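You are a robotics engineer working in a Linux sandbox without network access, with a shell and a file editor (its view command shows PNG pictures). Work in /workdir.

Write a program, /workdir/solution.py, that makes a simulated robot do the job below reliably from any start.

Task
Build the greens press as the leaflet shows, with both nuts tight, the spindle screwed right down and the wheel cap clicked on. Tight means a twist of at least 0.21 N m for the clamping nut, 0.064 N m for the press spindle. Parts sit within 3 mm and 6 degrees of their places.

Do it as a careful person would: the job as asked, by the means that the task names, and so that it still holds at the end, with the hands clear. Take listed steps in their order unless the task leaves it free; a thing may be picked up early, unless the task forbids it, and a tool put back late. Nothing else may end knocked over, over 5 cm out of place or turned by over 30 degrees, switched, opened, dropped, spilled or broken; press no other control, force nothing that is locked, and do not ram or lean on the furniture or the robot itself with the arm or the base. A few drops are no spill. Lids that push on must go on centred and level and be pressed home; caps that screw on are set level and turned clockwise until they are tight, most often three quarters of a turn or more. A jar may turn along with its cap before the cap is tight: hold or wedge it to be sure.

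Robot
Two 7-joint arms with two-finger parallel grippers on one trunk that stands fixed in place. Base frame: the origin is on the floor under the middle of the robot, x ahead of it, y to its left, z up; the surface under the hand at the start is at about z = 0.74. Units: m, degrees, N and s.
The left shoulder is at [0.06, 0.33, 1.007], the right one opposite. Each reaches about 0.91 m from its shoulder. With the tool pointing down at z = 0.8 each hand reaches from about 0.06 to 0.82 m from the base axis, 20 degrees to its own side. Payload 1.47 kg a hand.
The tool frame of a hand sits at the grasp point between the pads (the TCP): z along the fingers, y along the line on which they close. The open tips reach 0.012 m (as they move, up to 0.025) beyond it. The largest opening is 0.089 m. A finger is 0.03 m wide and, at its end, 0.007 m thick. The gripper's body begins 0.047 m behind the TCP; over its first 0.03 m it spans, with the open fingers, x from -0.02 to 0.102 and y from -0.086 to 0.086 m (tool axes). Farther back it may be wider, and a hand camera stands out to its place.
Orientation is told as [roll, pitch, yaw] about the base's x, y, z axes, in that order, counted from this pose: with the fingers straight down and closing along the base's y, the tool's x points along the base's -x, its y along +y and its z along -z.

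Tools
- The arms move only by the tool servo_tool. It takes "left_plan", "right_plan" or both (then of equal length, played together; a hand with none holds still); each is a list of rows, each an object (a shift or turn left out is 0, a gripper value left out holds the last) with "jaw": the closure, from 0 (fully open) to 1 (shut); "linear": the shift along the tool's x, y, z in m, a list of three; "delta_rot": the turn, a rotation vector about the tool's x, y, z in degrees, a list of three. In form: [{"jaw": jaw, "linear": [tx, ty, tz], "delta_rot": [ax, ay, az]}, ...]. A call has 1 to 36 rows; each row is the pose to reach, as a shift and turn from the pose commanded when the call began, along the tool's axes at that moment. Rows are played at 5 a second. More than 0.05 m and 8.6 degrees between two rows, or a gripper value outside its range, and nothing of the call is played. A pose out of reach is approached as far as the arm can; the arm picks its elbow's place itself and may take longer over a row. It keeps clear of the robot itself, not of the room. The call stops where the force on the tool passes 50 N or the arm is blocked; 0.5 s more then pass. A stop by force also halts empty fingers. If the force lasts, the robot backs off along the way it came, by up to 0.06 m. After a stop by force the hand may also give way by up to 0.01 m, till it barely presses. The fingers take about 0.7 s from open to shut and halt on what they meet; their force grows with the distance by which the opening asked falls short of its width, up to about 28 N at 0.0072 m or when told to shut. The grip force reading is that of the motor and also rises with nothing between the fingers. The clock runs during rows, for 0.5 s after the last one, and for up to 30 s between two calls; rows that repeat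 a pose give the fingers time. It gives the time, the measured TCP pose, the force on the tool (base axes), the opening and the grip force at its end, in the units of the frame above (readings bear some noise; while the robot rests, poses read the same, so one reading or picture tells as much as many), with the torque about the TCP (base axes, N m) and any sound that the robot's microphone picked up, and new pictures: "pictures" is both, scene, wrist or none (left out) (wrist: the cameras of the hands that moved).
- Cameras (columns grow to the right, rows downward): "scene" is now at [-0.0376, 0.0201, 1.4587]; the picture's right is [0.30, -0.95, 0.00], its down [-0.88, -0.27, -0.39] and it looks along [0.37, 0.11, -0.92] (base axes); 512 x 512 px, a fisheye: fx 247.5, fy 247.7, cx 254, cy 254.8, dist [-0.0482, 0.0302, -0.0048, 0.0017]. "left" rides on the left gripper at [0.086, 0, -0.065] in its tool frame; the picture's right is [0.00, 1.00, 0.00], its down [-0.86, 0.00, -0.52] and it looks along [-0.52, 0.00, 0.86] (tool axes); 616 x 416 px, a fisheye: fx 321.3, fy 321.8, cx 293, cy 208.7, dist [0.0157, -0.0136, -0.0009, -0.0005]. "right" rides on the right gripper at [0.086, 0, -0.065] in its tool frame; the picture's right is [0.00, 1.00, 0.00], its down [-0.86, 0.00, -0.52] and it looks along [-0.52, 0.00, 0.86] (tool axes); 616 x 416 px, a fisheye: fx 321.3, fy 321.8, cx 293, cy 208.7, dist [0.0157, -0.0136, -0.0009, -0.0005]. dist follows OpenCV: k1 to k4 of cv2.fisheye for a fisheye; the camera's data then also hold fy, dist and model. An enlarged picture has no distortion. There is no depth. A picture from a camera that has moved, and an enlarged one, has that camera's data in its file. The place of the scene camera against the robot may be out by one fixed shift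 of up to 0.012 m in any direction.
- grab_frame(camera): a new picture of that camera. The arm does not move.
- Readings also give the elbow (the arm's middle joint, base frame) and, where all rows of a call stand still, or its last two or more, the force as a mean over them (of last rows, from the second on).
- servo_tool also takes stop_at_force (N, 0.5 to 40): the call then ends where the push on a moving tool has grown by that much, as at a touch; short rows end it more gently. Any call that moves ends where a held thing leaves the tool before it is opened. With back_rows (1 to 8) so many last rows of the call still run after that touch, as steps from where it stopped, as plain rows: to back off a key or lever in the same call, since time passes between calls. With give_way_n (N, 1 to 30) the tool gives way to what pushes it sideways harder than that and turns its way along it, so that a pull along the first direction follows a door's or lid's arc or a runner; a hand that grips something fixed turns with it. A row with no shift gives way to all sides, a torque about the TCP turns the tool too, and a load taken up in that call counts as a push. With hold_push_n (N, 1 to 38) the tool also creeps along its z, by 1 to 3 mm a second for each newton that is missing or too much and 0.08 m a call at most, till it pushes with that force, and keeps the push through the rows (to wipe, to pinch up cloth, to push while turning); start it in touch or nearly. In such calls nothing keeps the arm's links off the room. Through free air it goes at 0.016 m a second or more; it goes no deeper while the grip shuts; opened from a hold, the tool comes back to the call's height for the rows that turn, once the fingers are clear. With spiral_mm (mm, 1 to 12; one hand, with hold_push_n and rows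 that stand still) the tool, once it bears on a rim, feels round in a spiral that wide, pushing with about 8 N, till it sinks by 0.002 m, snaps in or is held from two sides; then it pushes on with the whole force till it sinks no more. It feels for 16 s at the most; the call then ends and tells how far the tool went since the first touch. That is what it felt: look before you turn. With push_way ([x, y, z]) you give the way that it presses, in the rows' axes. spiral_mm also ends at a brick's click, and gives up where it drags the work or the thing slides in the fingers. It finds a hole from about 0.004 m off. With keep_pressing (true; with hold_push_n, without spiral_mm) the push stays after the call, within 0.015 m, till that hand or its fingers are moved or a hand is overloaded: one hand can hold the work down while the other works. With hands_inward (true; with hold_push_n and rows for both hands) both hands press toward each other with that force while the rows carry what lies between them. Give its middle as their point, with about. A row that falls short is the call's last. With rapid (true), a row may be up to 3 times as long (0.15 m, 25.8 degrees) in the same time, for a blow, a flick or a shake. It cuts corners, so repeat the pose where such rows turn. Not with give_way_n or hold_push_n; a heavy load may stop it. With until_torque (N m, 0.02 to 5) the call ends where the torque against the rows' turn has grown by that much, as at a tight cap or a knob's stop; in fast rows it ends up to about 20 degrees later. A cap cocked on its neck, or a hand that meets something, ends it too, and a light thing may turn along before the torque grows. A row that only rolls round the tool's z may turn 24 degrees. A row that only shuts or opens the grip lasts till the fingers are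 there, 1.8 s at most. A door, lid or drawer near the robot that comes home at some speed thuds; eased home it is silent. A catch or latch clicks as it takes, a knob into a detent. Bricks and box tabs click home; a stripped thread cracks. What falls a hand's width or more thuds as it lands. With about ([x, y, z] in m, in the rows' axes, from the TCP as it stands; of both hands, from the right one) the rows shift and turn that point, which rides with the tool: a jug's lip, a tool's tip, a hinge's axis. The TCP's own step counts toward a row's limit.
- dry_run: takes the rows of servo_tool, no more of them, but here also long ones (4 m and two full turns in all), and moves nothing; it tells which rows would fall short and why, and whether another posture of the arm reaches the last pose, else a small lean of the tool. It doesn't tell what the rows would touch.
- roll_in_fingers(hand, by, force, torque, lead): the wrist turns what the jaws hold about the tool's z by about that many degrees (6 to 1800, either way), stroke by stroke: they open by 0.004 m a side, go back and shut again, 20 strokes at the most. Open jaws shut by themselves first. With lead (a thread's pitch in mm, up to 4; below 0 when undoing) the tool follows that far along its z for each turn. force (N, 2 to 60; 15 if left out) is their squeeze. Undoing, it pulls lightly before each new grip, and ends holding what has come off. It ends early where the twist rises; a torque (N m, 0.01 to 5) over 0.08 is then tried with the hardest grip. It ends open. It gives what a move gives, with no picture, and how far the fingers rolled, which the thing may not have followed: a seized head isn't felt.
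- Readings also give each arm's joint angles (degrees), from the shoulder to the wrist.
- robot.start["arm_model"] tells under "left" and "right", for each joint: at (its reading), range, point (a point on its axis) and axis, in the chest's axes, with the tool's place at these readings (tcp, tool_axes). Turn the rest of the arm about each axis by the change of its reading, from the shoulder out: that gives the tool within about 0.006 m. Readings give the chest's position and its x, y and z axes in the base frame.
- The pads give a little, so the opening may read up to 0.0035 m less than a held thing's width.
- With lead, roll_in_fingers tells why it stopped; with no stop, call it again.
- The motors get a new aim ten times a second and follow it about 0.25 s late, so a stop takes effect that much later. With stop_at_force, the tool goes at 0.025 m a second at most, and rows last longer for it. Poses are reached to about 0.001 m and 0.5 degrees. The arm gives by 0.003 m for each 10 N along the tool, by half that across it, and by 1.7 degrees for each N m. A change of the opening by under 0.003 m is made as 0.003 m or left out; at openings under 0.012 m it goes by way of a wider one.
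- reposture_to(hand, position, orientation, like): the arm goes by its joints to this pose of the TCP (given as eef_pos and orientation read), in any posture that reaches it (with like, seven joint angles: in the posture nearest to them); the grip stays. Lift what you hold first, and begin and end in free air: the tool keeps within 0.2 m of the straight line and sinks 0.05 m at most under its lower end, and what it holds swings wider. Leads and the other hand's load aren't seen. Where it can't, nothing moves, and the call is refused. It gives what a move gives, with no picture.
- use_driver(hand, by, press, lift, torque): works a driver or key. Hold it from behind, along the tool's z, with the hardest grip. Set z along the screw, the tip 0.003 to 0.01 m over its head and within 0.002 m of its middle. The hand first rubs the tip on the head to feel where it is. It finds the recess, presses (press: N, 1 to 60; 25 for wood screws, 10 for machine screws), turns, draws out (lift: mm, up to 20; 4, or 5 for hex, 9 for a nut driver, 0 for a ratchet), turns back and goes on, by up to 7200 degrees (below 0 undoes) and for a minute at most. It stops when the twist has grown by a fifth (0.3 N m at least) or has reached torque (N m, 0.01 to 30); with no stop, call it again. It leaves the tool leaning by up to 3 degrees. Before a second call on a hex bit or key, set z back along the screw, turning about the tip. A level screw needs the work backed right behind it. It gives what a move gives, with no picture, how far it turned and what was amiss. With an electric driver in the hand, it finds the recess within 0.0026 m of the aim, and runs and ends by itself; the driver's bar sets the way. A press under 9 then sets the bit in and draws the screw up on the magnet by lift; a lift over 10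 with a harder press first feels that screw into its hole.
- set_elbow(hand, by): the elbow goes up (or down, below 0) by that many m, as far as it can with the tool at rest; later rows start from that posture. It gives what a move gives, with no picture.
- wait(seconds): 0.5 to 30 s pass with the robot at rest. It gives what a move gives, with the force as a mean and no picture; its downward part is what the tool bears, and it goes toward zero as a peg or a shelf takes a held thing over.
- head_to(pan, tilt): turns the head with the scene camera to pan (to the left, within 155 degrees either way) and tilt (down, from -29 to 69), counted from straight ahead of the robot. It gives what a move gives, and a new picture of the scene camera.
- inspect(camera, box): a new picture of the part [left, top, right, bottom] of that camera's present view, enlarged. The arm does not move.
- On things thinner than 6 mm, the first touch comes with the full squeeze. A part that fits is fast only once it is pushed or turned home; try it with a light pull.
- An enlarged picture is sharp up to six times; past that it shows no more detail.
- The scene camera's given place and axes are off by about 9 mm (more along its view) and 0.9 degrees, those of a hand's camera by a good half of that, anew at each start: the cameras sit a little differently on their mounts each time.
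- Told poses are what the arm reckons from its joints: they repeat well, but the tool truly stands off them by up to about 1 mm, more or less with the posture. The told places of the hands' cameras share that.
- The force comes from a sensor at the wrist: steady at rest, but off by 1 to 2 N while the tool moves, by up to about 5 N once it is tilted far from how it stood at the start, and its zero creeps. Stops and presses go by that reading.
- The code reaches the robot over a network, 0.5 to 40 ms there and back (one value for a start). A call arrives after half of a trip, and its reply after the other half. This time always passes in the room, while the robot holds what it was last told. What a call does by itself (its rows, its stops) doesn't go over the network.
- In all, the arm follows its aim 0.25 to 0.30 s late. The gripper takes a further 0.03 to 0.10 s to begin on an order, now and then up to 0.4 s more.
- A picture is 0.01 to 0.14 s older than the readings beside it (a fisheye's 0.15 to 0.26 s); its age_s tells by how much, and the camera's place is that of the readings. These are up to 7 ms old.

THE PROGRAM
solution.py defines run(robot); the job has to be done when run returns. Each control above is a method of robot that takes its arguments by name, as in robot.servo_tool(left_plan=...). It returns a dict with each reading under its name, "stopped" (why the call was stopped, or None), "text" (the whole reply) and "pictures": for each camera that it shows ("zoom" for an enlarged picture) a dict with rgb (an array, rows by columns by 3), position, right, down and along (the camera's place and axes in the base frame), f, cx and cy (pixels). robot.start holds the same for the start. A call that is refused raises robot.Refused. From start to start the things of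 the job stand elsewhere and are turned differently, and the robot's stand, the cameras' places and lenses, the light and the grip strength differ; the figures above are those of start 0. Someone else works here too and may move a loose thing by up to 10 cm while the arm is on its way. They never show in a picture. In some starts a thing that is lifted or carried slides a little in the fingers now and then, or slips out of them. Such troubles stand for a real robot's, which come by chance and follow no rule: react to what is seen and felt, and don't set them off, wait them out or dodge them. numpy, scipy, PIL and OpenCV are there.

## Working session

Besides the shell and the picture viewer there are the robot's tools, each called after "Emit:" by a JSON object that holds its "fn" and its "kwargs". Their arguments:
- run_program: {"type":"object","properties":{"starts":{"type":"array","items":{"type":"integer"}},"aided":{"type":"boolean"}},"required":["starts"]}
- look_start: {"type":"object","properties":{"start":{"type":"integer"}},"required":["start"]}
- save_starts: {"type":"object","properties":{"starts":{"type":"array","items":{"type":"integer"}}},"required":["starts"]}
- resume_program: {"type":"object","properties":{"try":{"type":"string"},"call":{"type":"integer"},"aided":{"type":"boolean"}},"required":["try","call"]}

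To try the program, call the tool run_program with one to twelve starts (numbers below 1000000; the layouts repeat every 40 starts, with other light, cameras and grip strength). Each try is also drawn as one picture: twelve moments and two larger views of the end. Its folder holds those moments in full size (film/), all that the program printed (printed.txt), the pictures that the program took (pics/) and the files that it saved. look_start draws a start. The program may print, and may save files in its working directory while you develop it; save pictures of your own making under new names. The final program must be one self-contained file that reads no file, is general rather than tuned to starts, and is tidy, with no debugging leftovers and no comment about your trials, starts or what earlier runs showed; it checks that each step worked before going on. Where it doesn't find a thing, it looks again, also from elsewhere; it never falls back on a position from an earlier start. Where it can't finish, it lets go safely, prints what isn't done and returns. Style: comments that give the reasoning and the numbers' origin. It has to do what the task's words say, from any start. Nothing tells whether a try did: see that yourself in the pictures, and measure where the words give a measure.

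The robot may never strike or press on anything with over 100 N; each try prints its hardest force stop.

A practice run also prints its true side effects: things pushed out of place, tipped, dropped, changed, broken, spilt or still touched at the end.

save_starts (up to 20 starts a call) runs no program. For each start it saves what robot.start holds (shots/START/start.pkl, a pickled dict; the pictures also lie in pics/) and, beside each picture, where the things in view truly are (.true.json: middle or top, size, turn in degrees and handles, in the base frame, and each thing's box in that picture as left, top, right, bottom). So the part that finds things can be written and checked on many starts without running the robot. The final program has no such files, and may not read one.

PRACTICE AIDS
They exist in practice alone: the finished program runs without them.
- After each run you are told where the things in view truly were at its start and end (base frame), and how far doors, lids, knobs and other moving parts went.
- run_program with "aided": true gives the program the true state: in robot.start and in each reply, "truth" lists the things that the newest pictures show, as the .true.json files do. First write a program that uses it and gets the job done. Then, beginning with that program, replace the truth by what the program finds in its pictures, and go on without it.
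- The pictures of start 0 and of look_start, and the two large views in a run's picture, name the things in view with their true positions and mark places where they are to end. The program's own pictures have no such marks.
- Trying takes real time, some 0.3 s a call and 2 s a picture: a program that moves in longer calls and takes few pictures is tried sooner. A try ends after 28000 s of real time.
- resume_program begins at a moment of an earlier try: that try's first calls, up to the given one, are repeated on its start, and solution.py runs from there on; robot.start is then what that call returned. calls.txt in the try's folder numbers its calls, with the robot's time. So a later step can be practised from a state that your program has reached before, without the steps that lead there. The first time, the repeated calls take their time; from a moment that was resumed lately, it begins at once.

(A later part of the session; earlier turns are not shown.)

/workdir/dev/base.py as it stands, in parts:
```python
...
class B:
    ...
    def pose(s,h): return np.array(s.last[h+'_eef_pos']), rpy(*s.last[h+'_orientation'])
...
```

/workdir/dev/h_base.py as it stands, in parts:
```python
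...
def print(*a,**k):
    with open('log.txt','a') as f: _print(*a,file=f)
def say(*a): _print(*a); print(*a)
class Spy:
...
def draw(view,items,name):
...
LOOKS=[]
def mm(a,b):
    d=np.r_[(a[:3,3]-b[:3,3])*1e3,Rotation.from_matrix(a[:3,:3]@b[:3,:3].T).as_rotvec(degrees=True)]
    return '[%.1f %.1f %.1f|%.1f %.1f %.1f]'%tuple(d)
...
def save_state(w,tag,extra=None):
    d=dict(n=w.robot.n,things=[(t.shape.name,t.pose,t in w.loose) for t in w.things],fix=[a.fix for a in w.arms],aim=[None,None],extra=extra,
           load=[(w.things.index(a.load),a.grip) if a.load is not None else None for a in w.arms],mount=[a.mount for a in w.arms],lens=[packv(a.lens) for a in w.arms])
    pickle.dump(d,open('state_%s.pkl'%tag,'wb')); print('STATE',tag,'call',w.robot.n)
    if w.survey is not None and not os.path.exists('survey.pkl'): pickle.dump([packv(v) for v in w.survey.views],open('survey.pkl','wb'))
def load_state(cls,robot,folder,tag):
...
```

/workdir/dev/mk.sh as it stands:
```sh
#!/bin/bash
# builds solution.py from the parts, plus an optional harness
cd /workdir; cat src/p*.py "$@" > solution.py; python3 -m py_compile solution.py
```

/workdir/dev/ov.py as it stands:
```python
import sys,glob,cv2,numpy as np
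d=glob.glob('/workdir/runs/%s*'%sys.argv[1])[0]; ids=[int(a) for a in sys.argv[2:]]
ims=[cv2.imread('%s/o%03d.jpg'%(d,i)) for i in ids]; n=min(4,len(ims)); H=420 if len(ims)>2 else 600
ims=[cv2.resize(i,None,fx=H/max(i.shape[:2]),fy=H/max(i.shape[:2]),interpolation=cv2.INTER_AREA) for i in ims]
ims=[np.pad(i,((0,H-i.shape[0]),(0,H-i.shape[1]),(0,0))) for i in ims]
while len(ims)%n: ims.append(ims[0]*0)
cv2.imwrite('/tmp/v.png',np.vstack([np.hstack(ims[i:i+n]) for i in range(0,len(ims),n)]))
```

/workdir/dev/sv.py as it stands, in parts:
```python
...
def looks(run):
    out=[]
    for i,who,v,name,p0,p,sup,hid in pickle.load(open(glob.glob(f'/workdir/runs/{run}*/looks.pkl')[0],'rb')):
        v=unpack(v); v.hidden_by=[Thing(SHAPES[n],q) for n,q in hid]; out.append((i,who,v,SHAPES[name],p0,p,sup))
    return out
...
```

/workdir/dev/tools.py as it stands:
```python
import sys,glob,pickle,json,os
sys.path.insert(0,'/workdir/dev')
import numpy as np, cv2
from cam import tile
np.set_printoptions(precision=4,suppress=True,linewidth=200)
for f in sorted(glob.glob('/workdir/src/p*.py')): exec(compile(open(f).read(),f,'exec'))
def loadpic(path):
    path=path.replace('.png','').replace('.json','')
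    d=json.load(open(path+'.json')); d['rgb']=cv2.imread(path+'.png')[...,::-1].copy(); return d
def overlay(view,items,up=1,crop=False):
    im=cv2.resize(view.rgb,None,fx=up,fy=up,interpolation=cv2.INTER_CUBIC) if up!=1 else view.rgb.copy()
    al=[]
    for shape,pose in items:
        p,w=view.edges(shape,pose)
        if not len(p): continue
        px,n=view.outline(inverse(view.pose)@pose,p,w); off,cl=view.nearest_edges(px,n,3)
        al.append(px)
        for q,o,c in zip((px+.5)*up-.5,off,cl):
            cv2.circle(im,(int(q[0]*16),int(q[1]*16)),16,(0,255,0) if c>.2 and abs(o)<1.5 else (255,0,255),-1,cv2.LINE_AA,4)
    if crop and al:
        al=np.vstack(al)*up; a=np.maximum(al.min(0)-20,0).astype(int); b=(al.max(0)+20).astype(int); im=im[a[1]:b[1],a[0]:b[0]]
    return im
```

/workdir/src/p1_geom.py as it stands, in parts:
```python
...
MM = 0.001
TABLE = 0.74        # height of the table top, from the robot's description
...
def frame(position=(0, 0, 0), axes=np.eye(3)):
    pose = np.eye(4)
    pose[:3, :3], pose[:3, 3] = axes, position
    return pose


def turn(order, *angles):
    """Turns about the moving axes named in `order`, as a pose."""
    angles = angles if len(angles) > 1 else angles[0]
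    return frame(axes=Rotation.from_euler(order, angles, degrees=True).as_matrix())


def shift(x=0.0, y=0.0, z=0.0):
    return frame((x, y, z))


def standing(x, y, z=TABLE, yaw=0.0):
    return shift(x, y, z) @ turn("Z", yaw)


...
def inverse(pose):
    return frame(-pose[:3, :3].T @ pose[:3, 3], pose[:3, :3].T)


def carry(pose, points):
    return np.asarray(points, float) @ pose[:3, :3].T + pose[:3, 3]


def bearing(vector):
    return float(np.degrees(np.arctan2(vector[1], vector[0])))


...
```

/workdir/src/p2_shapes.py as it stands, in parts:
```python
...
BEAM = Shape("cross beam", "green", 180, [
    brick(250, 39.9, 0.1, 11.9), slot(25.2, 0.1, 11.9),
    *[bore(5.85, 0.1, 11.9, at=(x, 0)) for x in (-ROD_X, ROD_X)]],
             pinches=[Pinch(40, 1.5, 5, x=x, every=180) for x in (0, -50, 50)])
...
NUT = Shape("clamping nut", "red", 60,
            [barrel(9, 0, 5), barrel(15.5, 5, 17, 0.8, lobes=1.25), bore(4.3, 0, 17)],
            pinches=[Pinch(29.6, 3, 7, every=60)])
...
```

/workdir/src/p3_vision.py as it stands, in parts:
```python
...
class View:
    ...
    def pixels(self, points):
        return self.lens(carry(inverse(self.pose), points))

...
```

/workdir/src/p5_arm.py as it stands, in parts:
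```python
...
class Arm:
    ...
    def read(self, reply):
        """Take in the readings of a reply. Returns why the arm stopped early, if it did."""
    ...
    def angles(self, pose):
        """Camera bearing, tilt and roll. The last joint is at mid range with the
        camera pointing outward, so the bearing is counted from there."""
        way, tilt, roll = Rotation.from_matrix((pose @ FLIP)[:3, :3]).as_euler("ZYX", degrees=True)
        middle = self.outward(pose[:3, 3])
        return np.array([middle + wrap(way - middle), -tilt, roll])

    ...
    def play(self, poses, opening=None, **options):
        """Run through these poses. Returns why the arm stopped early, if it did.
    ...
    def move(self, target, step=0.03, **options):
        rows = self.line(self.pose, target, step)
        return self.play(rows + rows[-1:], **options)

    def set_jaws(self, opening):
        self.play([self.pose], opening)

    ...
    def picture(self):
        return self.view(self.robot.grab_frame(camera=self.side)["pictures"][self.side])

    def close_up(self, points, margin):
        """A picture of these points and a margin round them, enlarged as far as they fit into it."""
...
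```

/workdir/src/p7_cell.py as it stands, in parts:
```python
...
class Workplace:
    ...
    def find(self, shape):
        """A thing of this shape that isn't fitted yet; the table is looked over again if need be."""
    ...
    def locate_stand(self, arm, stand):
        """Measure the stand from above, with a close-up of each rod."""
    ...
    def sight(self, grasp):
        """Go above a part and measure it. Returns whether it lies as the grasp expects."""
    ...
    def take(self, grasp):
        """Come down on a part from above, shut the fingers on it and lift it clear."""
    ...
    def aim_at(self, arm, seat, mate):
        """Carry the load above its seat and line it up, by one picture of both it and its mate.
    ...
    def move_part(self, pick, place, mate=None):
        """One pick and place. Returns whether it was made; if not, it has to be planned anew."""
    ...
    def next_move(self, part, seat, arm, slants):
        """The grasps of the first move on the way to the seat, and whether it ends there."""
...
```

```bash
cd /workdir && cat > dev/h_t2.py <<'EOF'
def run(robot):
    robot=Spy(robot); t0=time.time()
    try:
        w,ex=load_state(Workplace,robot,'022_start63','s2'); done={k:w.things[i] for k,i in ex.items()}
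        S=done['stand']; L=w.arms[1]
        w.locate_stand(L,S); say('stand',S.pose[:2,3],bearing(S.pose[:3,0]))
        seat=S.pose@standing(0,0,.12)
        part=w.find(BEAM); (pick,place),last=w.next_move(part,seat,L,(0,))
        w.sight(pick); w.take(pick); seat=w.aim_at(L,place.pose@inverse(pick.hold),None)
        save_state(w,'b',ex)
        top=L.pose; goal=seat@inverse(L.grip)
        def rep(tag,ref):
            say(tag,'dz%.1f'%((L.pose[2,3]-goal[2,3])*1e3),mm(L.pose,ref),L.force,L.reply['left_moment'],L.reply['stopped'])
        for off in (standing(0,0,0,0),standing(.0012,0,0,0.6),standing(0,.0015,0,0)):
            g=seat@off@inverse(L.grip)
            for mode in ('give','both'):
                L.move(shift(z=.064)@g); L.move(shift(z=.064)@g); rep('top',g)
                if mode=='give':
                    L.move(g,3*MM,stop_at_force=8,give_way_n=2); rep('give',g)
                    if L.pose[2,3]-g[2,3]>.002:
                        L.move(frame(np.r_[L.pose[:2,3],g[2,3]],L.pose[:3,:3]),3*MM,stop_at_force=8,give_way_n=2); rep('give',g)
                else:
                    L.play([L.pose]*30,hold_push_n=8,give_way_n=2); rep('both',g)
                L.move(frame(np.r_[L.pose[:2,3],g[2,3]+.064],L.pose[:3,:3]),3*MM,stop_at_force=15); rep('up',g)
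    except Exception: say(traceback.format_exc())
    say('jmax',robot.jmax); pickle.dump(LOOKS,open('looks.pkl','wb'))
EOF
dev/mk.sh dev/h_base.py dev/h_t2.py
```

```text
(no output)
```

Emit:
{"fn": "resume_program", "kwargs": {"try": "022_start63", "call": 166}}

```text
start 63: the program ran to its end; ended at 463 s after 39 calls; force stops 0; side effects: gp beam1 is still touched; picture: runs/023_start63/film.png
truly, at the start (base frame, m): press stand middle [0.659, 0.086, 0.83], turned -83.0 degrees; drip dish middle [0.672, 0.335, 0.754], turned -87.0 degrees; cross trivet middle [0.538, 0.544, 0.746], turned -142.0 degrees; strainer cup middle [0.483, 0.33, 0.77], turned -89.0 degrees; press plate middle [0.685, -0.135, 0.777], turned -90.0 degrees; long sleeve middle [0.763, 0.529, 0.803], turned -75.0 degrees; cross beam middle [0.435, 0.066, 0.746], turned -85.0 degrees; short spacer middle [0.581, -0.213, 0.748], turned 112.0 degrees; thick washer middle [0.484, -0.275, 0.744], turned -70.0 degrees; long sleeve middle [0.777, 0.475, 0.803], turned -75.0 degrees; cross beam middle [0.508, 0.109, 0.746], turned -89.0 degrees; short spacer middle [0.418, -0.183, 0.748], turned -171.0 degrees; thick washer middle [0.531, -0.258, 0.744], turned -175.0 degrees; square bush middle [0.879, -0.138, 0.753], turned -150.0 degrees; hand wheel middle [0.54, -0.125, 0.749], turned -90.0 degrees; clamping nut middle [0.703, -0.269, 0.748], turned -71.0 degrees
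truly, at the end (base frame, m): press stand middle [0.659, 0.086, 0.83], turned -83.0 degrees; drip dish middle [0.66, 0.085, 0.764], turned -170.0 degrees; strainer cup middle [0.659, 0.084, 0.796], turned -157.0 degrees; press plate middle [0.657, 0.084, 0.807], turned -53.0 degrees; long sleeve middle [0.645, 0.19, 0.805], turned -129.0 degrees; cross beam middle [0.435, 0.066, 0.746], turned -85.0 degrees; short spacer middle [0.581, -0.213, 0.748], turned 112.0 degrees; thick washer middle [0.484, -0.275, 0.744], turned -70.0 degrees; long sleeve middle [0.672, -0.018, 0.805], turned -129.0 degrees; cross beam middle [0.658, 0.086, 0.927], turned -83.0 degrees; short spacer middle [0.418, -0.183, 0.748], turned -171.0 degrees; thick washer middle [0.531, -0.258, 0.744], turned -175.0 degrees; square bush middle [0.879, -0.138, 0.753], turned -150.0 degrees; hand wheel middle [0.54, -0.125, 0.749], turned -90.0 degrees; clamping nut middle [0.703, -0.269, 0.748], turned -71.0 degrees; clamping nut middle [0.619, -0.28, 0.748], turned -76.0 degrees
stand [0.6591 0.0858] 97.45720324257208
top dz64.9 [0.3 0.2 64.9|-0.0 0.1 0.2] [ 0.   0.2 -2.6] [-0.04, 0.0, 0.01] None
give dz0.2 [-0.1 0.3 0.2|0.0 0.0 0.1] [-0.2  0.1 -1.5] [-0.17, -0.04, 0.0] None
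up dz63.4 [-0.1 0.0 63.4|0.1 -0.4 0.0] [ 0.2  0.4 -2.7] [-0.07, 0.03, 0.01] None
top dz63.4 [0.0 -0.1 63.4|-0.0 0.1 0.0] [ 0.1  0.4 -2.8] [-0.07, 0.01, 0.01] None
both dz0.4 [0.0 0.3 0.4|0.0 -0.1 -0.1] [-0.9  0.3  4.9] [0.03, 0.15, 0.01] None
up dz58.0 [-0.8 0.7 58.0|0.4 0.2 0.0] [ 0.   0.1 -2.7] [-0.03, 0.0, 0.0] None
top dz63.8 [0.4 -0.1 63.8|-0.1 0.1 -0.1] [ 0.2  0.1 -2.8] [-0.03, 0.04, 0.01] None
give dz22.5 [-0.6 -0.7 22.5|-1.2 -0.4 -0.3] [ 0.5  0.1 -1.4] [-0.1, 0.03, 0.0] stopped in row 18 (left hand): the force on the tool changed by as much as was asked; the commanded pose now lies on the row's line, as far along as the tool got
give dz22.5 [-0.6 -0.7 22.5|-1.2 -0.4 -0.3] [ 0.   0.1 -0.9] [-0.03, 0.02, 0.01] stopped in row 4 (left hand): the force on the tool changed by as much as was asked; the commanded pose now lies on the row's line, as far along as the tool got
up dz64.0 [-0.5 -0.4 64.0|-1.2 -0.4 -0.3] [ 0.2  0.4 -2.9] [-0.07, 0.03, 0.0] None
top dz63.7 [-0.0 0.1 63.7|0.0 -0.1 0.0] [ 0.3  0.3 -2.7] [-0.05, 0.05, 0.0] None
both dz22.1 [-0.5 -0.8 22.1|-0.3 -0.1 -0.3] [-0.2 -0.8  5.1] [0.06, 0.06, -0.01] None
up dz58.5 [-1.3 0.0 58.5|-0.3 0.3 -0.3] [ 0.5  0.3 -2.7] [-0.06, 0.08, -0.01] None
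top dz64.6 [-0.5 0.0 64.6|0.2 -0.2 0.4] [ 0.2  0.3 -2.6] [-0.07, 0.04, 0.0] None
give dz18.7 [0.4 0.0 18.7|0.7 -0.0 -0.3] [ 0.6  0.1 -1.4] [0.01, 0.0, 0.04] stopped in row 19 (left hand): the force on the tool changed by as much as was asked; the commanded pose now lies on the row's line, as far along as the tool got
give dz15.3 [0.2 -0.2 15.3|0.8 -0.1 -0.3] [ 2.2 -0.8 -6.5] [-0.05, 0.01, 0.04] stopped in row 4 (left hand): the force on the tool changed by as much as was asked; the commanded pose now lies on the row's line, as far along as the tool got
up dz66.5 [0.4 0.3 66.5|0.7 -0.2 -0.3] [ 0.2  0.3 -2.6] [-0.05, 0.03, 0.0] None
top dz64.3 [0.4 -0.3 64.3|-0.0 0.1 -0.3] [ 0.   0.3 -2.6] [-0.05, 0.0, 0.0] None
both dz17.0 [0.1 -0.2 17.0|0.9 0.0 -0.2] [ 3.2  1.3 -1.6] [-0.15, 0.08, -0.02] None
up dz61.4 [0.2 0.6 61.4|0.8 0.1 -0.2] [ 0.1  0.4 -2.9] [-0.07, 0.02, 0.0] None
jmax [ 34.1  39.8  21.  121.7  12.9  86.7  61.2]
```

```bash
cd /workdir && grep STATE runs/023_start63/log.txt; cat > dev/h_t2.py <<'EOF'
def run(robot):
    robot=Spy(robot); t0=time.time()
    try:
        w,ex=load_state(Workplace,robot,'023_start63','b'); done={k:w.things[i] for k,i in ex.items()}
        S=done['stand']; L=w.arms[1]; part=L.load; L.held_width=L.width
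        seat=S.pose@standing(0,0,.12)
        if np.dot(seat[:3,0],(L.pose@L.grip)[:3,0])<0: seat=seat@turn('Z',180)
        goal=seat@inverse(L.grip)
        def tr():
            L.picture()
            return [{k:t[k] for k in t if k in('centre','yaw','foot_top_z','tilt')} for t in robot.truth if t['name']=='cross beam' and t['centre'][2]>.8]
        for off,dz in ((standing(.0012,0,0,0.6),44),(standing(0,.0015,0,0),44),(standing(0,0,0,1),44),(standing(-.0015,0.0005,0,-.3),44),(standing(.0012,0,0,0.6),32),(standing(0,.0015,0,0),32),(standing(0,.0015,0,0),0)):
            g=seat@off@inverse(L.grip)
            L.move(shift(z=.064)@g); L.move(shift(z=.064)@g)
            L.move(shift(z=dz*MM)@g,3*MM,stop_at_force=5); z=L.pose[2,3]-g[2,3]
            a=tr(); L.set_jaws(.05); L.set_jaws(.05); b=tr()
            say(dz,'at %.1f'%(z*1e3),a,'->',b)
            if b and b[0]['centre'][2]>.868: break
            L.move(goal,3*MM,stop_at_force=5); L.set_jaws(0); L.move(shift(z=.064)@goal,3*MM,stop_at_force=15)
    except Exception: say(traceback.format_exc())
    pickle.dump(LOOKS,open('looks.pkl','wb'))
EOF
dev/mk.sh dev/h_base.py dev/h_t2.py
```

```text
STATE b call 179
```

Emit:
{"fn": "resume_program", "kwargs": {"try": "023_start63", "call": 179, "aided": true}}

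```text
start 63: the program ran to its end; ended at 429 s after 27 calls; force stops 0; side effects: none; picture: runs/024_start63/film.png
truly, at the start (base frame, m): press stand middle [0.659, 0.086, 0.83], turned -83.0 degrees; drip dish middle [0.672, 0.335, 0.754], turned -87.0 degrees; cross trivet middle [0.538, 0.544, 0.746], turned -142.0 degrees; strainer cup middle [0.483, 0.33, 0.77], turned -89.0 degrees; press plate middle [0.685, -0.135, 0.777], turned -90.0 degrees; long sleeve middle [0.763, 0.529, 0.803], turned -75.0 degrees; cross beam middle [0.435, 0.066, 0.746], turned -85.0 degrees; short spacer middle [0.581, -0.213, 0.748], turned 112.0 degrees; thick washer middle [0.484, -0.275, 0.744], turned -70.0 degrees; long sleeve middle [0.777, 0.475, 0.803], turned -75.0 degrees; cross beam middle [0.508, 0.109, 0.746], turned -89.0 degrees; short spacer middle [0.418, -0.183, 0.748], turned -171.0 degrees; thick washer middle [0.531, -0.258, 0.744], turned -175.0 degrees; square bush middle [0.879, -0.138, 0.753], turned -150.0 degrees; hand wheel middle [0.54, -0.125, 0.749], turned -90.0 degrees; clamping nut middle [0.703, -0.269, 0.748], turned -71.0 degrees
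truly, at the end (base frame, m): press stand middle [0.659, 0.086, 0.83], turned -83.0 degrees; drip dish middle [0.66, 0.085, 0.764], turned -170.0 degrees; strainer cup middle [0.659, 0.084, 0.796], turned -157.0 degrees; press plate middle [0.657, 0.084, 0.807], turned -53.0 degrees; long sleeve middle [0.645, 0.19, 0.805], turned -129.0 degrees; cross beam middle [0.435, 0.066, 0.746], turned -85.0 degrees; short spacer middle [0.581, -0.213, 0.748], turned 112.0 degrees; thick washer middle [0.484, -0.275, 0.744], turned -70.0 degrees; long sleeve middle [0.672, -0.018, 0.805], turned -129.0 degrees; cross beam middle [0.66, 0.087, 0.91], turned -82.0 degrees; short spacer middle [0.418, -0.183, 0.748], turned -171.0 degrees; thick washer middle [0.531, -0.258, 0.744], turned -175.0 degrees; square bush middle [0.879, -0.138, 0.753], turned -150.0 degrees; hand wheel middle [0.54, -0.125, 0.749], turned -90.0 degrees; clamping nut middle [0.703, -0.269, 0.748], turned -71.0 degrees; clamping nut middle [0.619, -0.28, 0.748], turned -76.0 degrees
44 at 43.8 [{'centre': [0.659, 0.087, 0.91], 'yaw': -82.0, 'tilt': 0, 'foot_top_z': [0.903, 0.916]}] -> [{'centre': [0.658, 0.086, 0.866], 'yaw': -83.0, 'tilt': 0, 'foot_top_z': [0.86, 0.872]}]
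44 at 44.1 [{'centre': [0.658, 0.087, 0.91], 'yaw': -83.0, 'tilt': 0, 'foot_top_z': [0.904, 0.916]}] -> [{'centre': [0.659, 0.086, 0.866], 'yaw': -83.0, 'tilt': 0, 'foot_top_z': [0.86, 0.872]}]
44 at 49.3 [{'centre': [0.66, 0.087, 0.915], 'yaw': -82.0, 'tilt': 7, 'foot_top_z': [0.894, 0.936]}] -> [{'centre': [0.66, 0.087, 0.91], 'yaw': -82.0, 'tilt': 9, 'foot_top_z': [0.884, 0.936]}]
```

```bash
cd /workdir && cat > dev/h_t2.py <<'EOF'
def run(robot):
    robot=Spy(robot); t0=time.time()
    try:
        w,ex=load_state(Workplace,robot,'022_start73','w2'); done={k:w.things[i] for k,i in ex.items()}
        S=done['stand']; L=w.arms[1]; R=w.arms[0]
        r=robot.reposture_to(hand='right',position=R.reply['right_eef_pos'],orientation=R.reply['right_orientation'],like=[0,-25,0,120,0,85,0]); say(R.joints); R.read(r); say(R.joints)
        w.locate_stand(L,S); say('stand',S.pose[:2,3],bearing(S.pose[:3,0]))
        seat=S.pose@standing(-.105,0,.181)
        part=w.find(NUT)
        while True:
            (pick,place),last=w.next_move(part,seat,L,(0,)); arm=pick.arm
            say(pick.arm.side,pick.arm.angles(pick.pose).round(),pick.arm.angles(place.pose).round(),pick.roomy,last,place.thing.pose[:3,3])
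            if last: break
            w.move_part(pick,place)
        w.sight(pick); w.take(pick)
        s=w.aim_at(arm,place.pose@inverse(pick.hold),S)
        save_state(w,'n0',ex)
        robot.verbose=1
        arm.move(shift(z=-12*MM)@s@inverse(arm.grip),2*MM,stop_at_force=4)
        say('nut z',((arm.pose@arm.grip)[2,3]-TABLE)*1e3)
        def tr():
            v=arm.close_up(carry(s,NUT.body),15*MM); draw(v,[],'roll')
            return [{k:t[k] for k in t if k not in('name','box','size')} for t in robot.truth if t['name']=='clamping nut' and t['centre'][2]>.8]
        say(tr())
        for i in range(3):
            r=robot.roll_in_fingers(hand=arm.side,by=360,force=15,torque=0.3,lead=1.25); arm.read(r); say([l for l in r['text'].split('\n') if not l.startswith(('right','chest','head'))] if i==0 else r['stopped'])
            say(tr())
    except Exception: say(traceback.format_exc())
    pickle.dump(LOOKS,open('looks.pkl','wb'))
EOF
dev/mk.sh dev/h_base.py dev/h_t2.py
```

```text
(no output)
```

Emit:
{"fn": "resume_program", "kwargs": {"try": "022_start73", "call": 363, "aided": true}}

```text
start 73: the program ran to its end; ended at 758 s after 22 calls; force stops 0; side effects: gp base is still touched; picture: runs/025_start73/film.png
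truly, at the start (base frame, m): press stand middle [0.575, 0.148, 0.83], turned -95.0 degrees; drip dish middle [0.557, 0.406, 0.754], turned -88.0 degrees; cross trivet middle [0.477, 0.604, 0.746], turned 116.0 degrees; strainer cup middle [0.382, 0.403, 0.77], turned -82.0 degrees; press plate middle [0.611, -0.11, 0.777], turned -4.0 degrees; long sleeve middle [0.647, 0.586, 0.803], turned -107.0 degrees; cross beam middle [0.333, 0.166, 0.746], turned -83.0 degrees; short spacer middle [0.332, -0.049, 0.748], turned -93.0 degrees; thick washer middle [0.402, -0.255, 0.744], turned 22.0 degrees; long sleeve middle [0.631, 0.533, 0.803], turned -107.0 degrees; cross beam middle [0.431, 0.144, 0.746], turned -93.0 degrees; short spacer middle [0.362, -0.119, 0.748], turned -41.0 degrees; thick washer middle [0.337, -0.249, 0.744], turned -25.0 degrees; square bush middle [0.601, -0.228, 0.753], turned -66.0 degrees; hand wheel middle [0.449, -0.062, 0.749], turned -91.0 degrees; clamping nut middle [0.477, -0.199, 0.748], turned 171.0 degrees
truly, at the end (base frame, m): press stand middle [0.575, 0.148, 0.83], turned -95.0 degrees; drip dish middle [0.573, 0.146, 0.764], turned -155.0 degrees; strainer cup middle [0.572, 0.147, 0.796], turned -176.0 degrees; press plate middle [0.573, 0.147, 0.807], turned 21.0 degrees; long sleeve middle [0.565, 0.043, 0.805], turned -174.0 degrees; cross beam middle [0.574, 0.147, 0.866], turned -95.0 degrees; thick washer middle [0.565, 0.043, 0.905], turned 46.0 degrees; long sleeve middle [0.584, 0.252, 0.805], turned -128.0 degrees; cross beam middle [0.575, 0.147, 0.896], turned -95.0 degrees; short spacer middle [0.565, 0.043, 0.88], turned -19.0 degrees; thick washer middle [0.583, 0.252, 0.906], turned 17.0 degrees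; square bush middle [0.574, 0.147, 0.877], turned -6.0 degrees; hand wheel middle [0.449, -0.062, 0.749], turned -91.0 degrees; clamping nut middle [0.586, 0.005, 0.751], turned 117.0 degrees; clamping nut middle [0.501, -0.257, 0.748], turned 88.0 degrees; press spindle middle [0.611, -0.305, 0.787], turned -79.0 degrees
[-165.9   33.8  142.5  117.8  -20.    90.2   21.5]
[-17.  -25.9 -16.5 118.7  -7.4  86.2   8.4]
stand [0.5744 0.1477] 85.54701667705784
left [-40.  -0.  -0.] [-34.  -0.  -0.] True True [0.5663 0.043  0.921 ]
nut z 178.49819007655742
[{'centre': [0.569, 0.042, 0.929], 'yaw': 175.0, 'tilt': 2, 'foot_top_z': [0.92, 0.939]}]
['t: 753.4', 'left_eef_pos: [0.5687, 0.0433, 0.946]', 'left_orientation: [1.2, 1.8, 165.7]', 'left_contact_force: [0.3, 0.2, 0.5]', 'left_mean force: [0.34, 0.25, 1.04]', 'left_moment: [-0.05, 0.04, 0.01]', 'left_width: 0.0', 'left_grasp_force: 20.9', 'left_joint angles: [35.3, 21.5, -7.4, 93.1, 3.8, 63.7, 12.6]', 'left_elbow: [0.1911, 0.2449, 1.2612]', 'heard: thud', 'fingers rolled: 160.0', 'strokes: 2', 'stopped: the grip shut on nothing']
[]
the jaws are shut, and hold nothing
[]
the jaws are shut, and hold nothing
[]
```

```bash
cd /workdir && cut -c1-220 runs/025_start73/log.txt | head -20; python3 dev/ov.py 025 2 3 4 5 6 7 8 9
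```

```text
   #364 repos r {'position': [0.3314, -0.55, 1.1005], 'orientation': [0.3, 0.0, 140.1], 'like': [0, -25, 0, 120, 0, 85, 0]} z360.5 F [-0.3, -0.7, 0.3] w 0.0887  
[-165.9   33.8  142.5  117.8  -20.    90.2   21.5]
[-17.  -25.9 -16.5 118.7  -7.4  86.2   8.4]
  o1 locate_stand stand [-0.2 0.2 0.0|0.0 0.0 0.6] 0.89
  o4 locate_stand stand [-0.3 -0.3 0.0|0.0 0.0 -0.0] 0.81
stand [0.5744 0.1477] 85.54701667705784
left [-40.  -0.  -0.] [-34.  -0.  -0.] True True [0.5663 0.043  0.921 ]
  o5 sight nut [-2.0 -1.8 0.0|0.0 0.0 1.1] 0.86
  o6 feel_load nut [-0.3 -0.6 0.0|-0.0 -0.0 -0.4] 0.71
    load [-2.7 1.1 -2.3|1.0 1.4 -0.4] 0.8907103825136612 w30.8
  o7 aim_at stand [-1.1 -0.4 0.0|0.0 0.0 0.0] 0.80
STATE n0 call 377
   #378 servo l {'stop_at_force': 4} z208.5 F [0.2, 0.1, 0.7] w 0.0308 stopped in row 14 (left hand): FORCE;  
nut z 178.49819007655742
[{'centre': [0.569, 0.042, 0.929], 'yaw': 175.0, 'tilt': 2, 'foot_top_z': [0.92, 0.939]}]
   #380 roll_ l {'by': 360, 'force': 15, 'torque': 0.3, 'lead': 1.25} z206.0 F [0.3, 0.2, 0.5] w 0.0 heard: thud | fingers rolled: 160.0 | strokes: 2 | stopped: the grip shut on nothing 
['t: 753.4', 'left_eef_pos: [0.5687, 0.0433, 0.946]', 'left_orientation: [1.2, 1.8, 165.7]', 'left_contact_force: [0.3, 0.2, 0.5]', 'left_mean force: [0.34, 0.25, 1.04]', 'left_moment: [-0.05, 0.04, 0.01]', 'left_width: 
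[]
   #382 roll_ l {'by': 360, 'force': 15, 'torque': 0.3, 'lead': 1.25} z206.0 F [0.0, 0.3, -0.1] w 0.0 fingers rolled: 0.0 | strokes: 0 | stopped: the jaws are shut, and hold nothing 
the jaws are shut, and hold nothing
```

View /tmp/v.png

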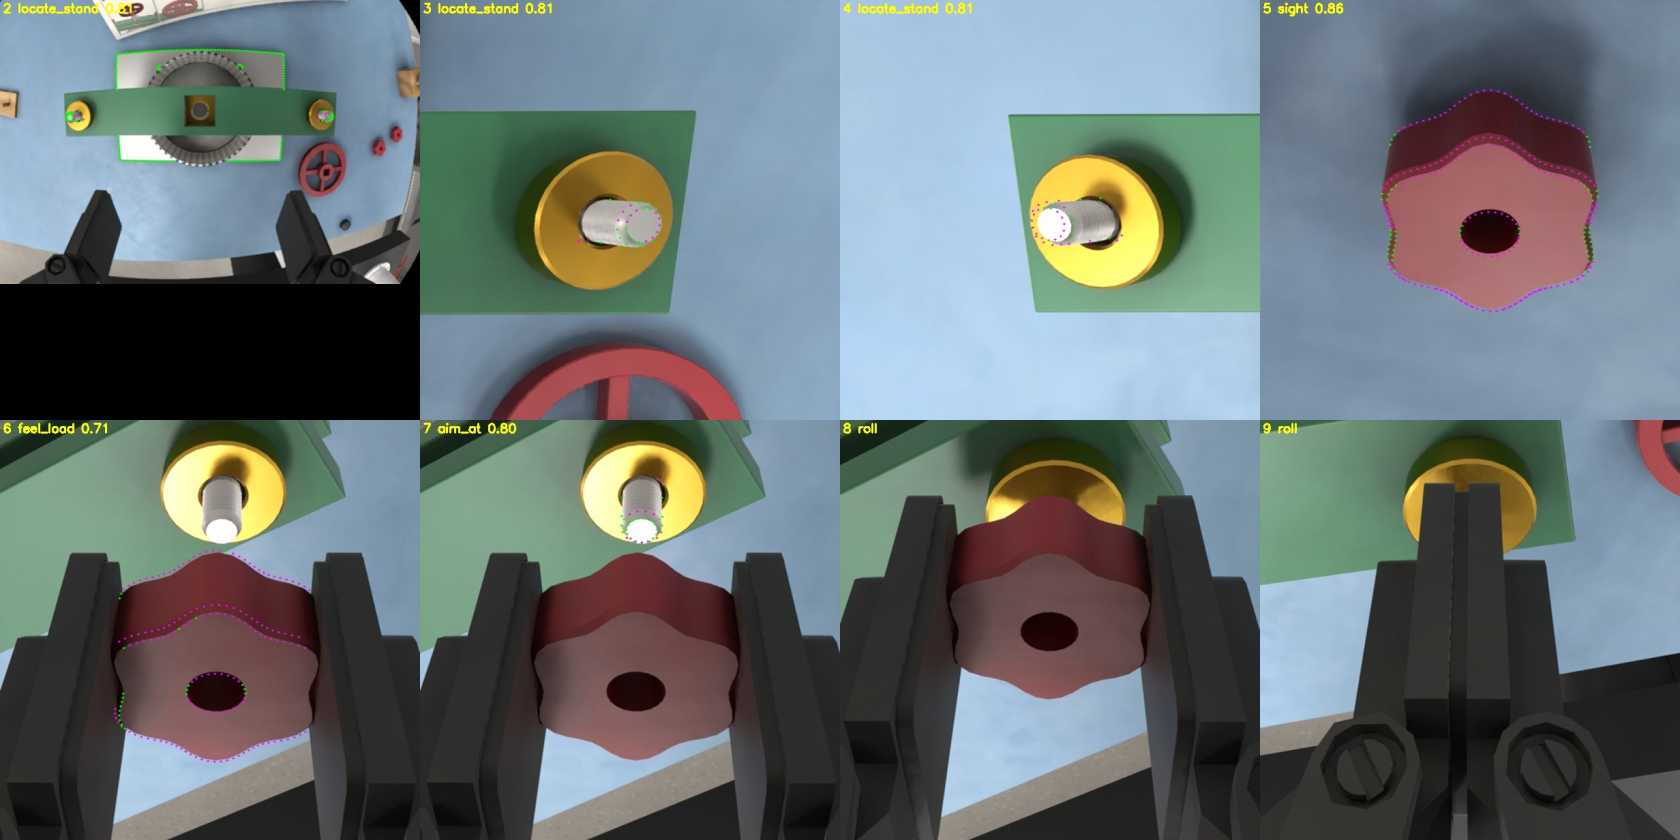

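```bash
cd /workdir && cat dev/dims.py | head -60; cat > /tmp/a.py <<'EOF'
exec(open('/workdir/dev/sv.py').read())
L=[l for r in('025','021') for l in looks(r) if l[3] is NUT]
ims=[]
for i,who,v,sh,p0,p,sup in L:
    g=np.stack(np.meshgrid(np.arange(-200,200)*1e-4,np.arange(-200,200)*1e-4,[.017]),-1)[:,:,0]
    px=v.pixels(carry(p,g)).astype(np.float32); im=cv2.remap(v.rgb,px,None,cv2.INTER_CUBIC)
    for a in np.arange(0,360,4):
        r=15.5-.8+1.25*np.cos(np.radians(6*a)); cv2.circle(im,(int(200+10*r*np.cos(np.radians(a))),int(200+10*r*np.sin(np.radians(a)))),1,(0,255,0),-1)
    cv2.circle(im,(200,200),43,(0,255,0),1)
    ims.append(im); print(who,mm(p,p0),sup,v.pose[:3,3]-p[:3,3])
cv2.imwrite('/tmp/v.png',np.hstack(ims)[...,::-1])
EOF
python3 /tmp/a.py
```

```text
exec(open('/workdir/dev/tools.py').read())
LOG=pickle.load(open('/workdir/runs/009_start13/log.pkl','rb'))
def raw(shape,eye,sp):
    cs=[c for s in shape.solids if s.drawn for c in s.curves(eye,sp)]
    return np.vstack([(c[1:]+c[:-1])/2 for c in cs]),np.vstack([np.diff(c,axis=0) for c in cs])
def joint(objs,fix,fixsig,reach=(1.5,1,.6,.4,.3),viewsig=(.0004,.05)):
    """objs: list of dict(make,dims,dsig,pose,psig,pics). Returns new fix; updates in place"""
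    for stage in reach:
      for it in range(2):
        n=6; idx=[]
        for o in objs:
            o['i']=n; n+=6+len(o['dims'])+6*len(o['pics'])
        A=[];b=[]; sig=np.zeros(n); sig[:6]=fixsig; cur=np.zeros(n)
        for o in objs:
            i=o['i']; nd=len(o['dims']); sig[i:i+6]=o['psig']; sig[i+6:i+6+nd]=o['dsig']
            o.setdefault('dv',np.zeros((len(o['pics']),6)))
            sh=o['make'](*o['dims']); o['sup']=[]
            for k,v in enumerate(o['views']):
                j=i+6+nd+6*k; sig[j:j+6]=[viewsig[0]]*3+[viewsig[1]]*3; cur[j:j+6]=o['dv'][k]
                v.pose=v.told@small(o['dv'][k])@fix
                eye=carry(inverse(o['pose']),v.pose[:3,3]); sp=np.clip(sh.radius/25,.6*MM,2*MM)*1.00371
                P,W=raw(sh,eye,sp); keep=(np.abs(sh.distance(P))<.3*MM)&~sh.hides(P,eye)&v.shows(v.pixels(carry(o['pose'],P)))
                P,W=P[keep],W[keep]; W/=np.linalg.norm(W,axis=1,keepdims=True)
                T=inverse(v.pose)@o['pose']; px,nn=v.outline(T,P,W); sc=v.focal[0]/np.linalg.norm(T[:3,3]); win=max(2,stage*MM*sc)
                off,cl=v.nearest_edges(px,nn,win); w=np.sqrt(cl)/(1+(2*off/win)**2)/win
                o['sup'].append(round(float(np.mean((cl>.2)&(np.abs(off)<max(1.2,.35*MM*sc)))),2))
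                J=np.zeros((len(P),n))
                for a in range(6):
                    e=np.eye(6)[a]*(1e-6 if a<3 else 1e-3)
                    J[:,a]=J[:,j+a]=((v.lens(carry(inverse(small(e))@T,P))-px)*nn).sum(1)/e[a]
                    J[:,i+a]=((v.lens(carry(T@small(e),P))-px)*nn).sum(1)/e[a]
                for a in range(nd):
                    d=np.array(o['dims'],float); d[a]+=1e-5
                    P2,_=raw(o['make'](*d),eye,sp)
                    if len(P2)==len(keep): J[:,i+6+a]=((v.lens(carry(T,P2[keep]))-px)*nn).sum(1)/1e-5
                A.append(J*w[:,None]); b.append(off*w)
        fr=sig>0
        A=np.vstack(A)[:,fr]; A=np.vstack([A,np.diag(1/sig[fr])]); b=np.r_[np.concatenate(b),-cur[fr]/sig[fr]]
        x=np.zeros(n); x[fr]=np.linalg.lstsq(A*sig[fr],b,rcond=None)[0]*sig[fr]
        fix=fix@small(x[:6])
        for o in objs:
            i=o['i']; nd=len(o['dims']); o['pose']=o['pose']@small(x[i:i+6]); o['dims']=np.array(o['dims'])+x[i+6:i+6+nd]; o['dv']+=x[i+6+nd:i+6+nd+6*len(o['pics'])].reshape(-1,6)
    return fix
def obj(name,make,dims,fix,dsig=1.0,yaw=True,span=.008,yaws=(0,),guess=None,zsig=0):
    pics=[l for l in LOG if l['name']==name]; views=[View(l['pic'],fix) for l in pics]; sh=make(*dims)
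    g=pics[0]['guess'] if guess is None else guess
    p=search(views[0],sh,g,span,yaws); p,s=fit(views,sh,p,[.005,.005,0,0,0,3 if yaw else 0],3*MM)
    return dict(name=name,make=make,dims=dims,dsig=dsig,pose=p,psig=[.003,.003,zsig,0,0,2 if yaw else 0],pics=pics,views=views,guess=g)
def report(objs):
    for o in objs: print(o['name'],np.round(o['dims'],2),as_step(inverse(o['guess'])@o['pose']),o['sup'],np.abs(o['dv']).max(0))
def show(objs,path,n=3,k=(0,1,2),sc=1): tile([overlay(o['views'][i],[(o['make'](*o['dims']),o['pose'])]) for o in objs for i in k],n,path,sc)

class Light(Shape):
    def __init__(s,*solids):
        s.solids=solids; full=[q for q in solids if not q.hole]; s.height=max(q.z[-1] for q in full)
        s.radius=max(np.linalg.norm(np.abs(q.at)+q.box+q.grow.max()) if q.box is not None else np.linalg.norm(q.at)+q.grow.max()+q.lobes for q in full)
sight [-2.0 -1.8 0.0|0.0 0.0 1.1] 0.8643410852713178 [ 0.0666 -0.0553  0.1085]
feel_load [-0.3 -0.6 0.0|-0.0 -0.0 -0.4] 0.7093023255813954 [ 0.0708 -0.0513  0.0884]
sight [-0.7 -2.5 0.0|0.0 0.0 -1.2] 0.9552238805970149 [ 0.0802 -0.0204  0.1118]
feel_load [-0.1 0.4 0.0|-0.0 0.0 0.0] 0.8452380952380952 [0.0397 0.0723 0.0865]
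```

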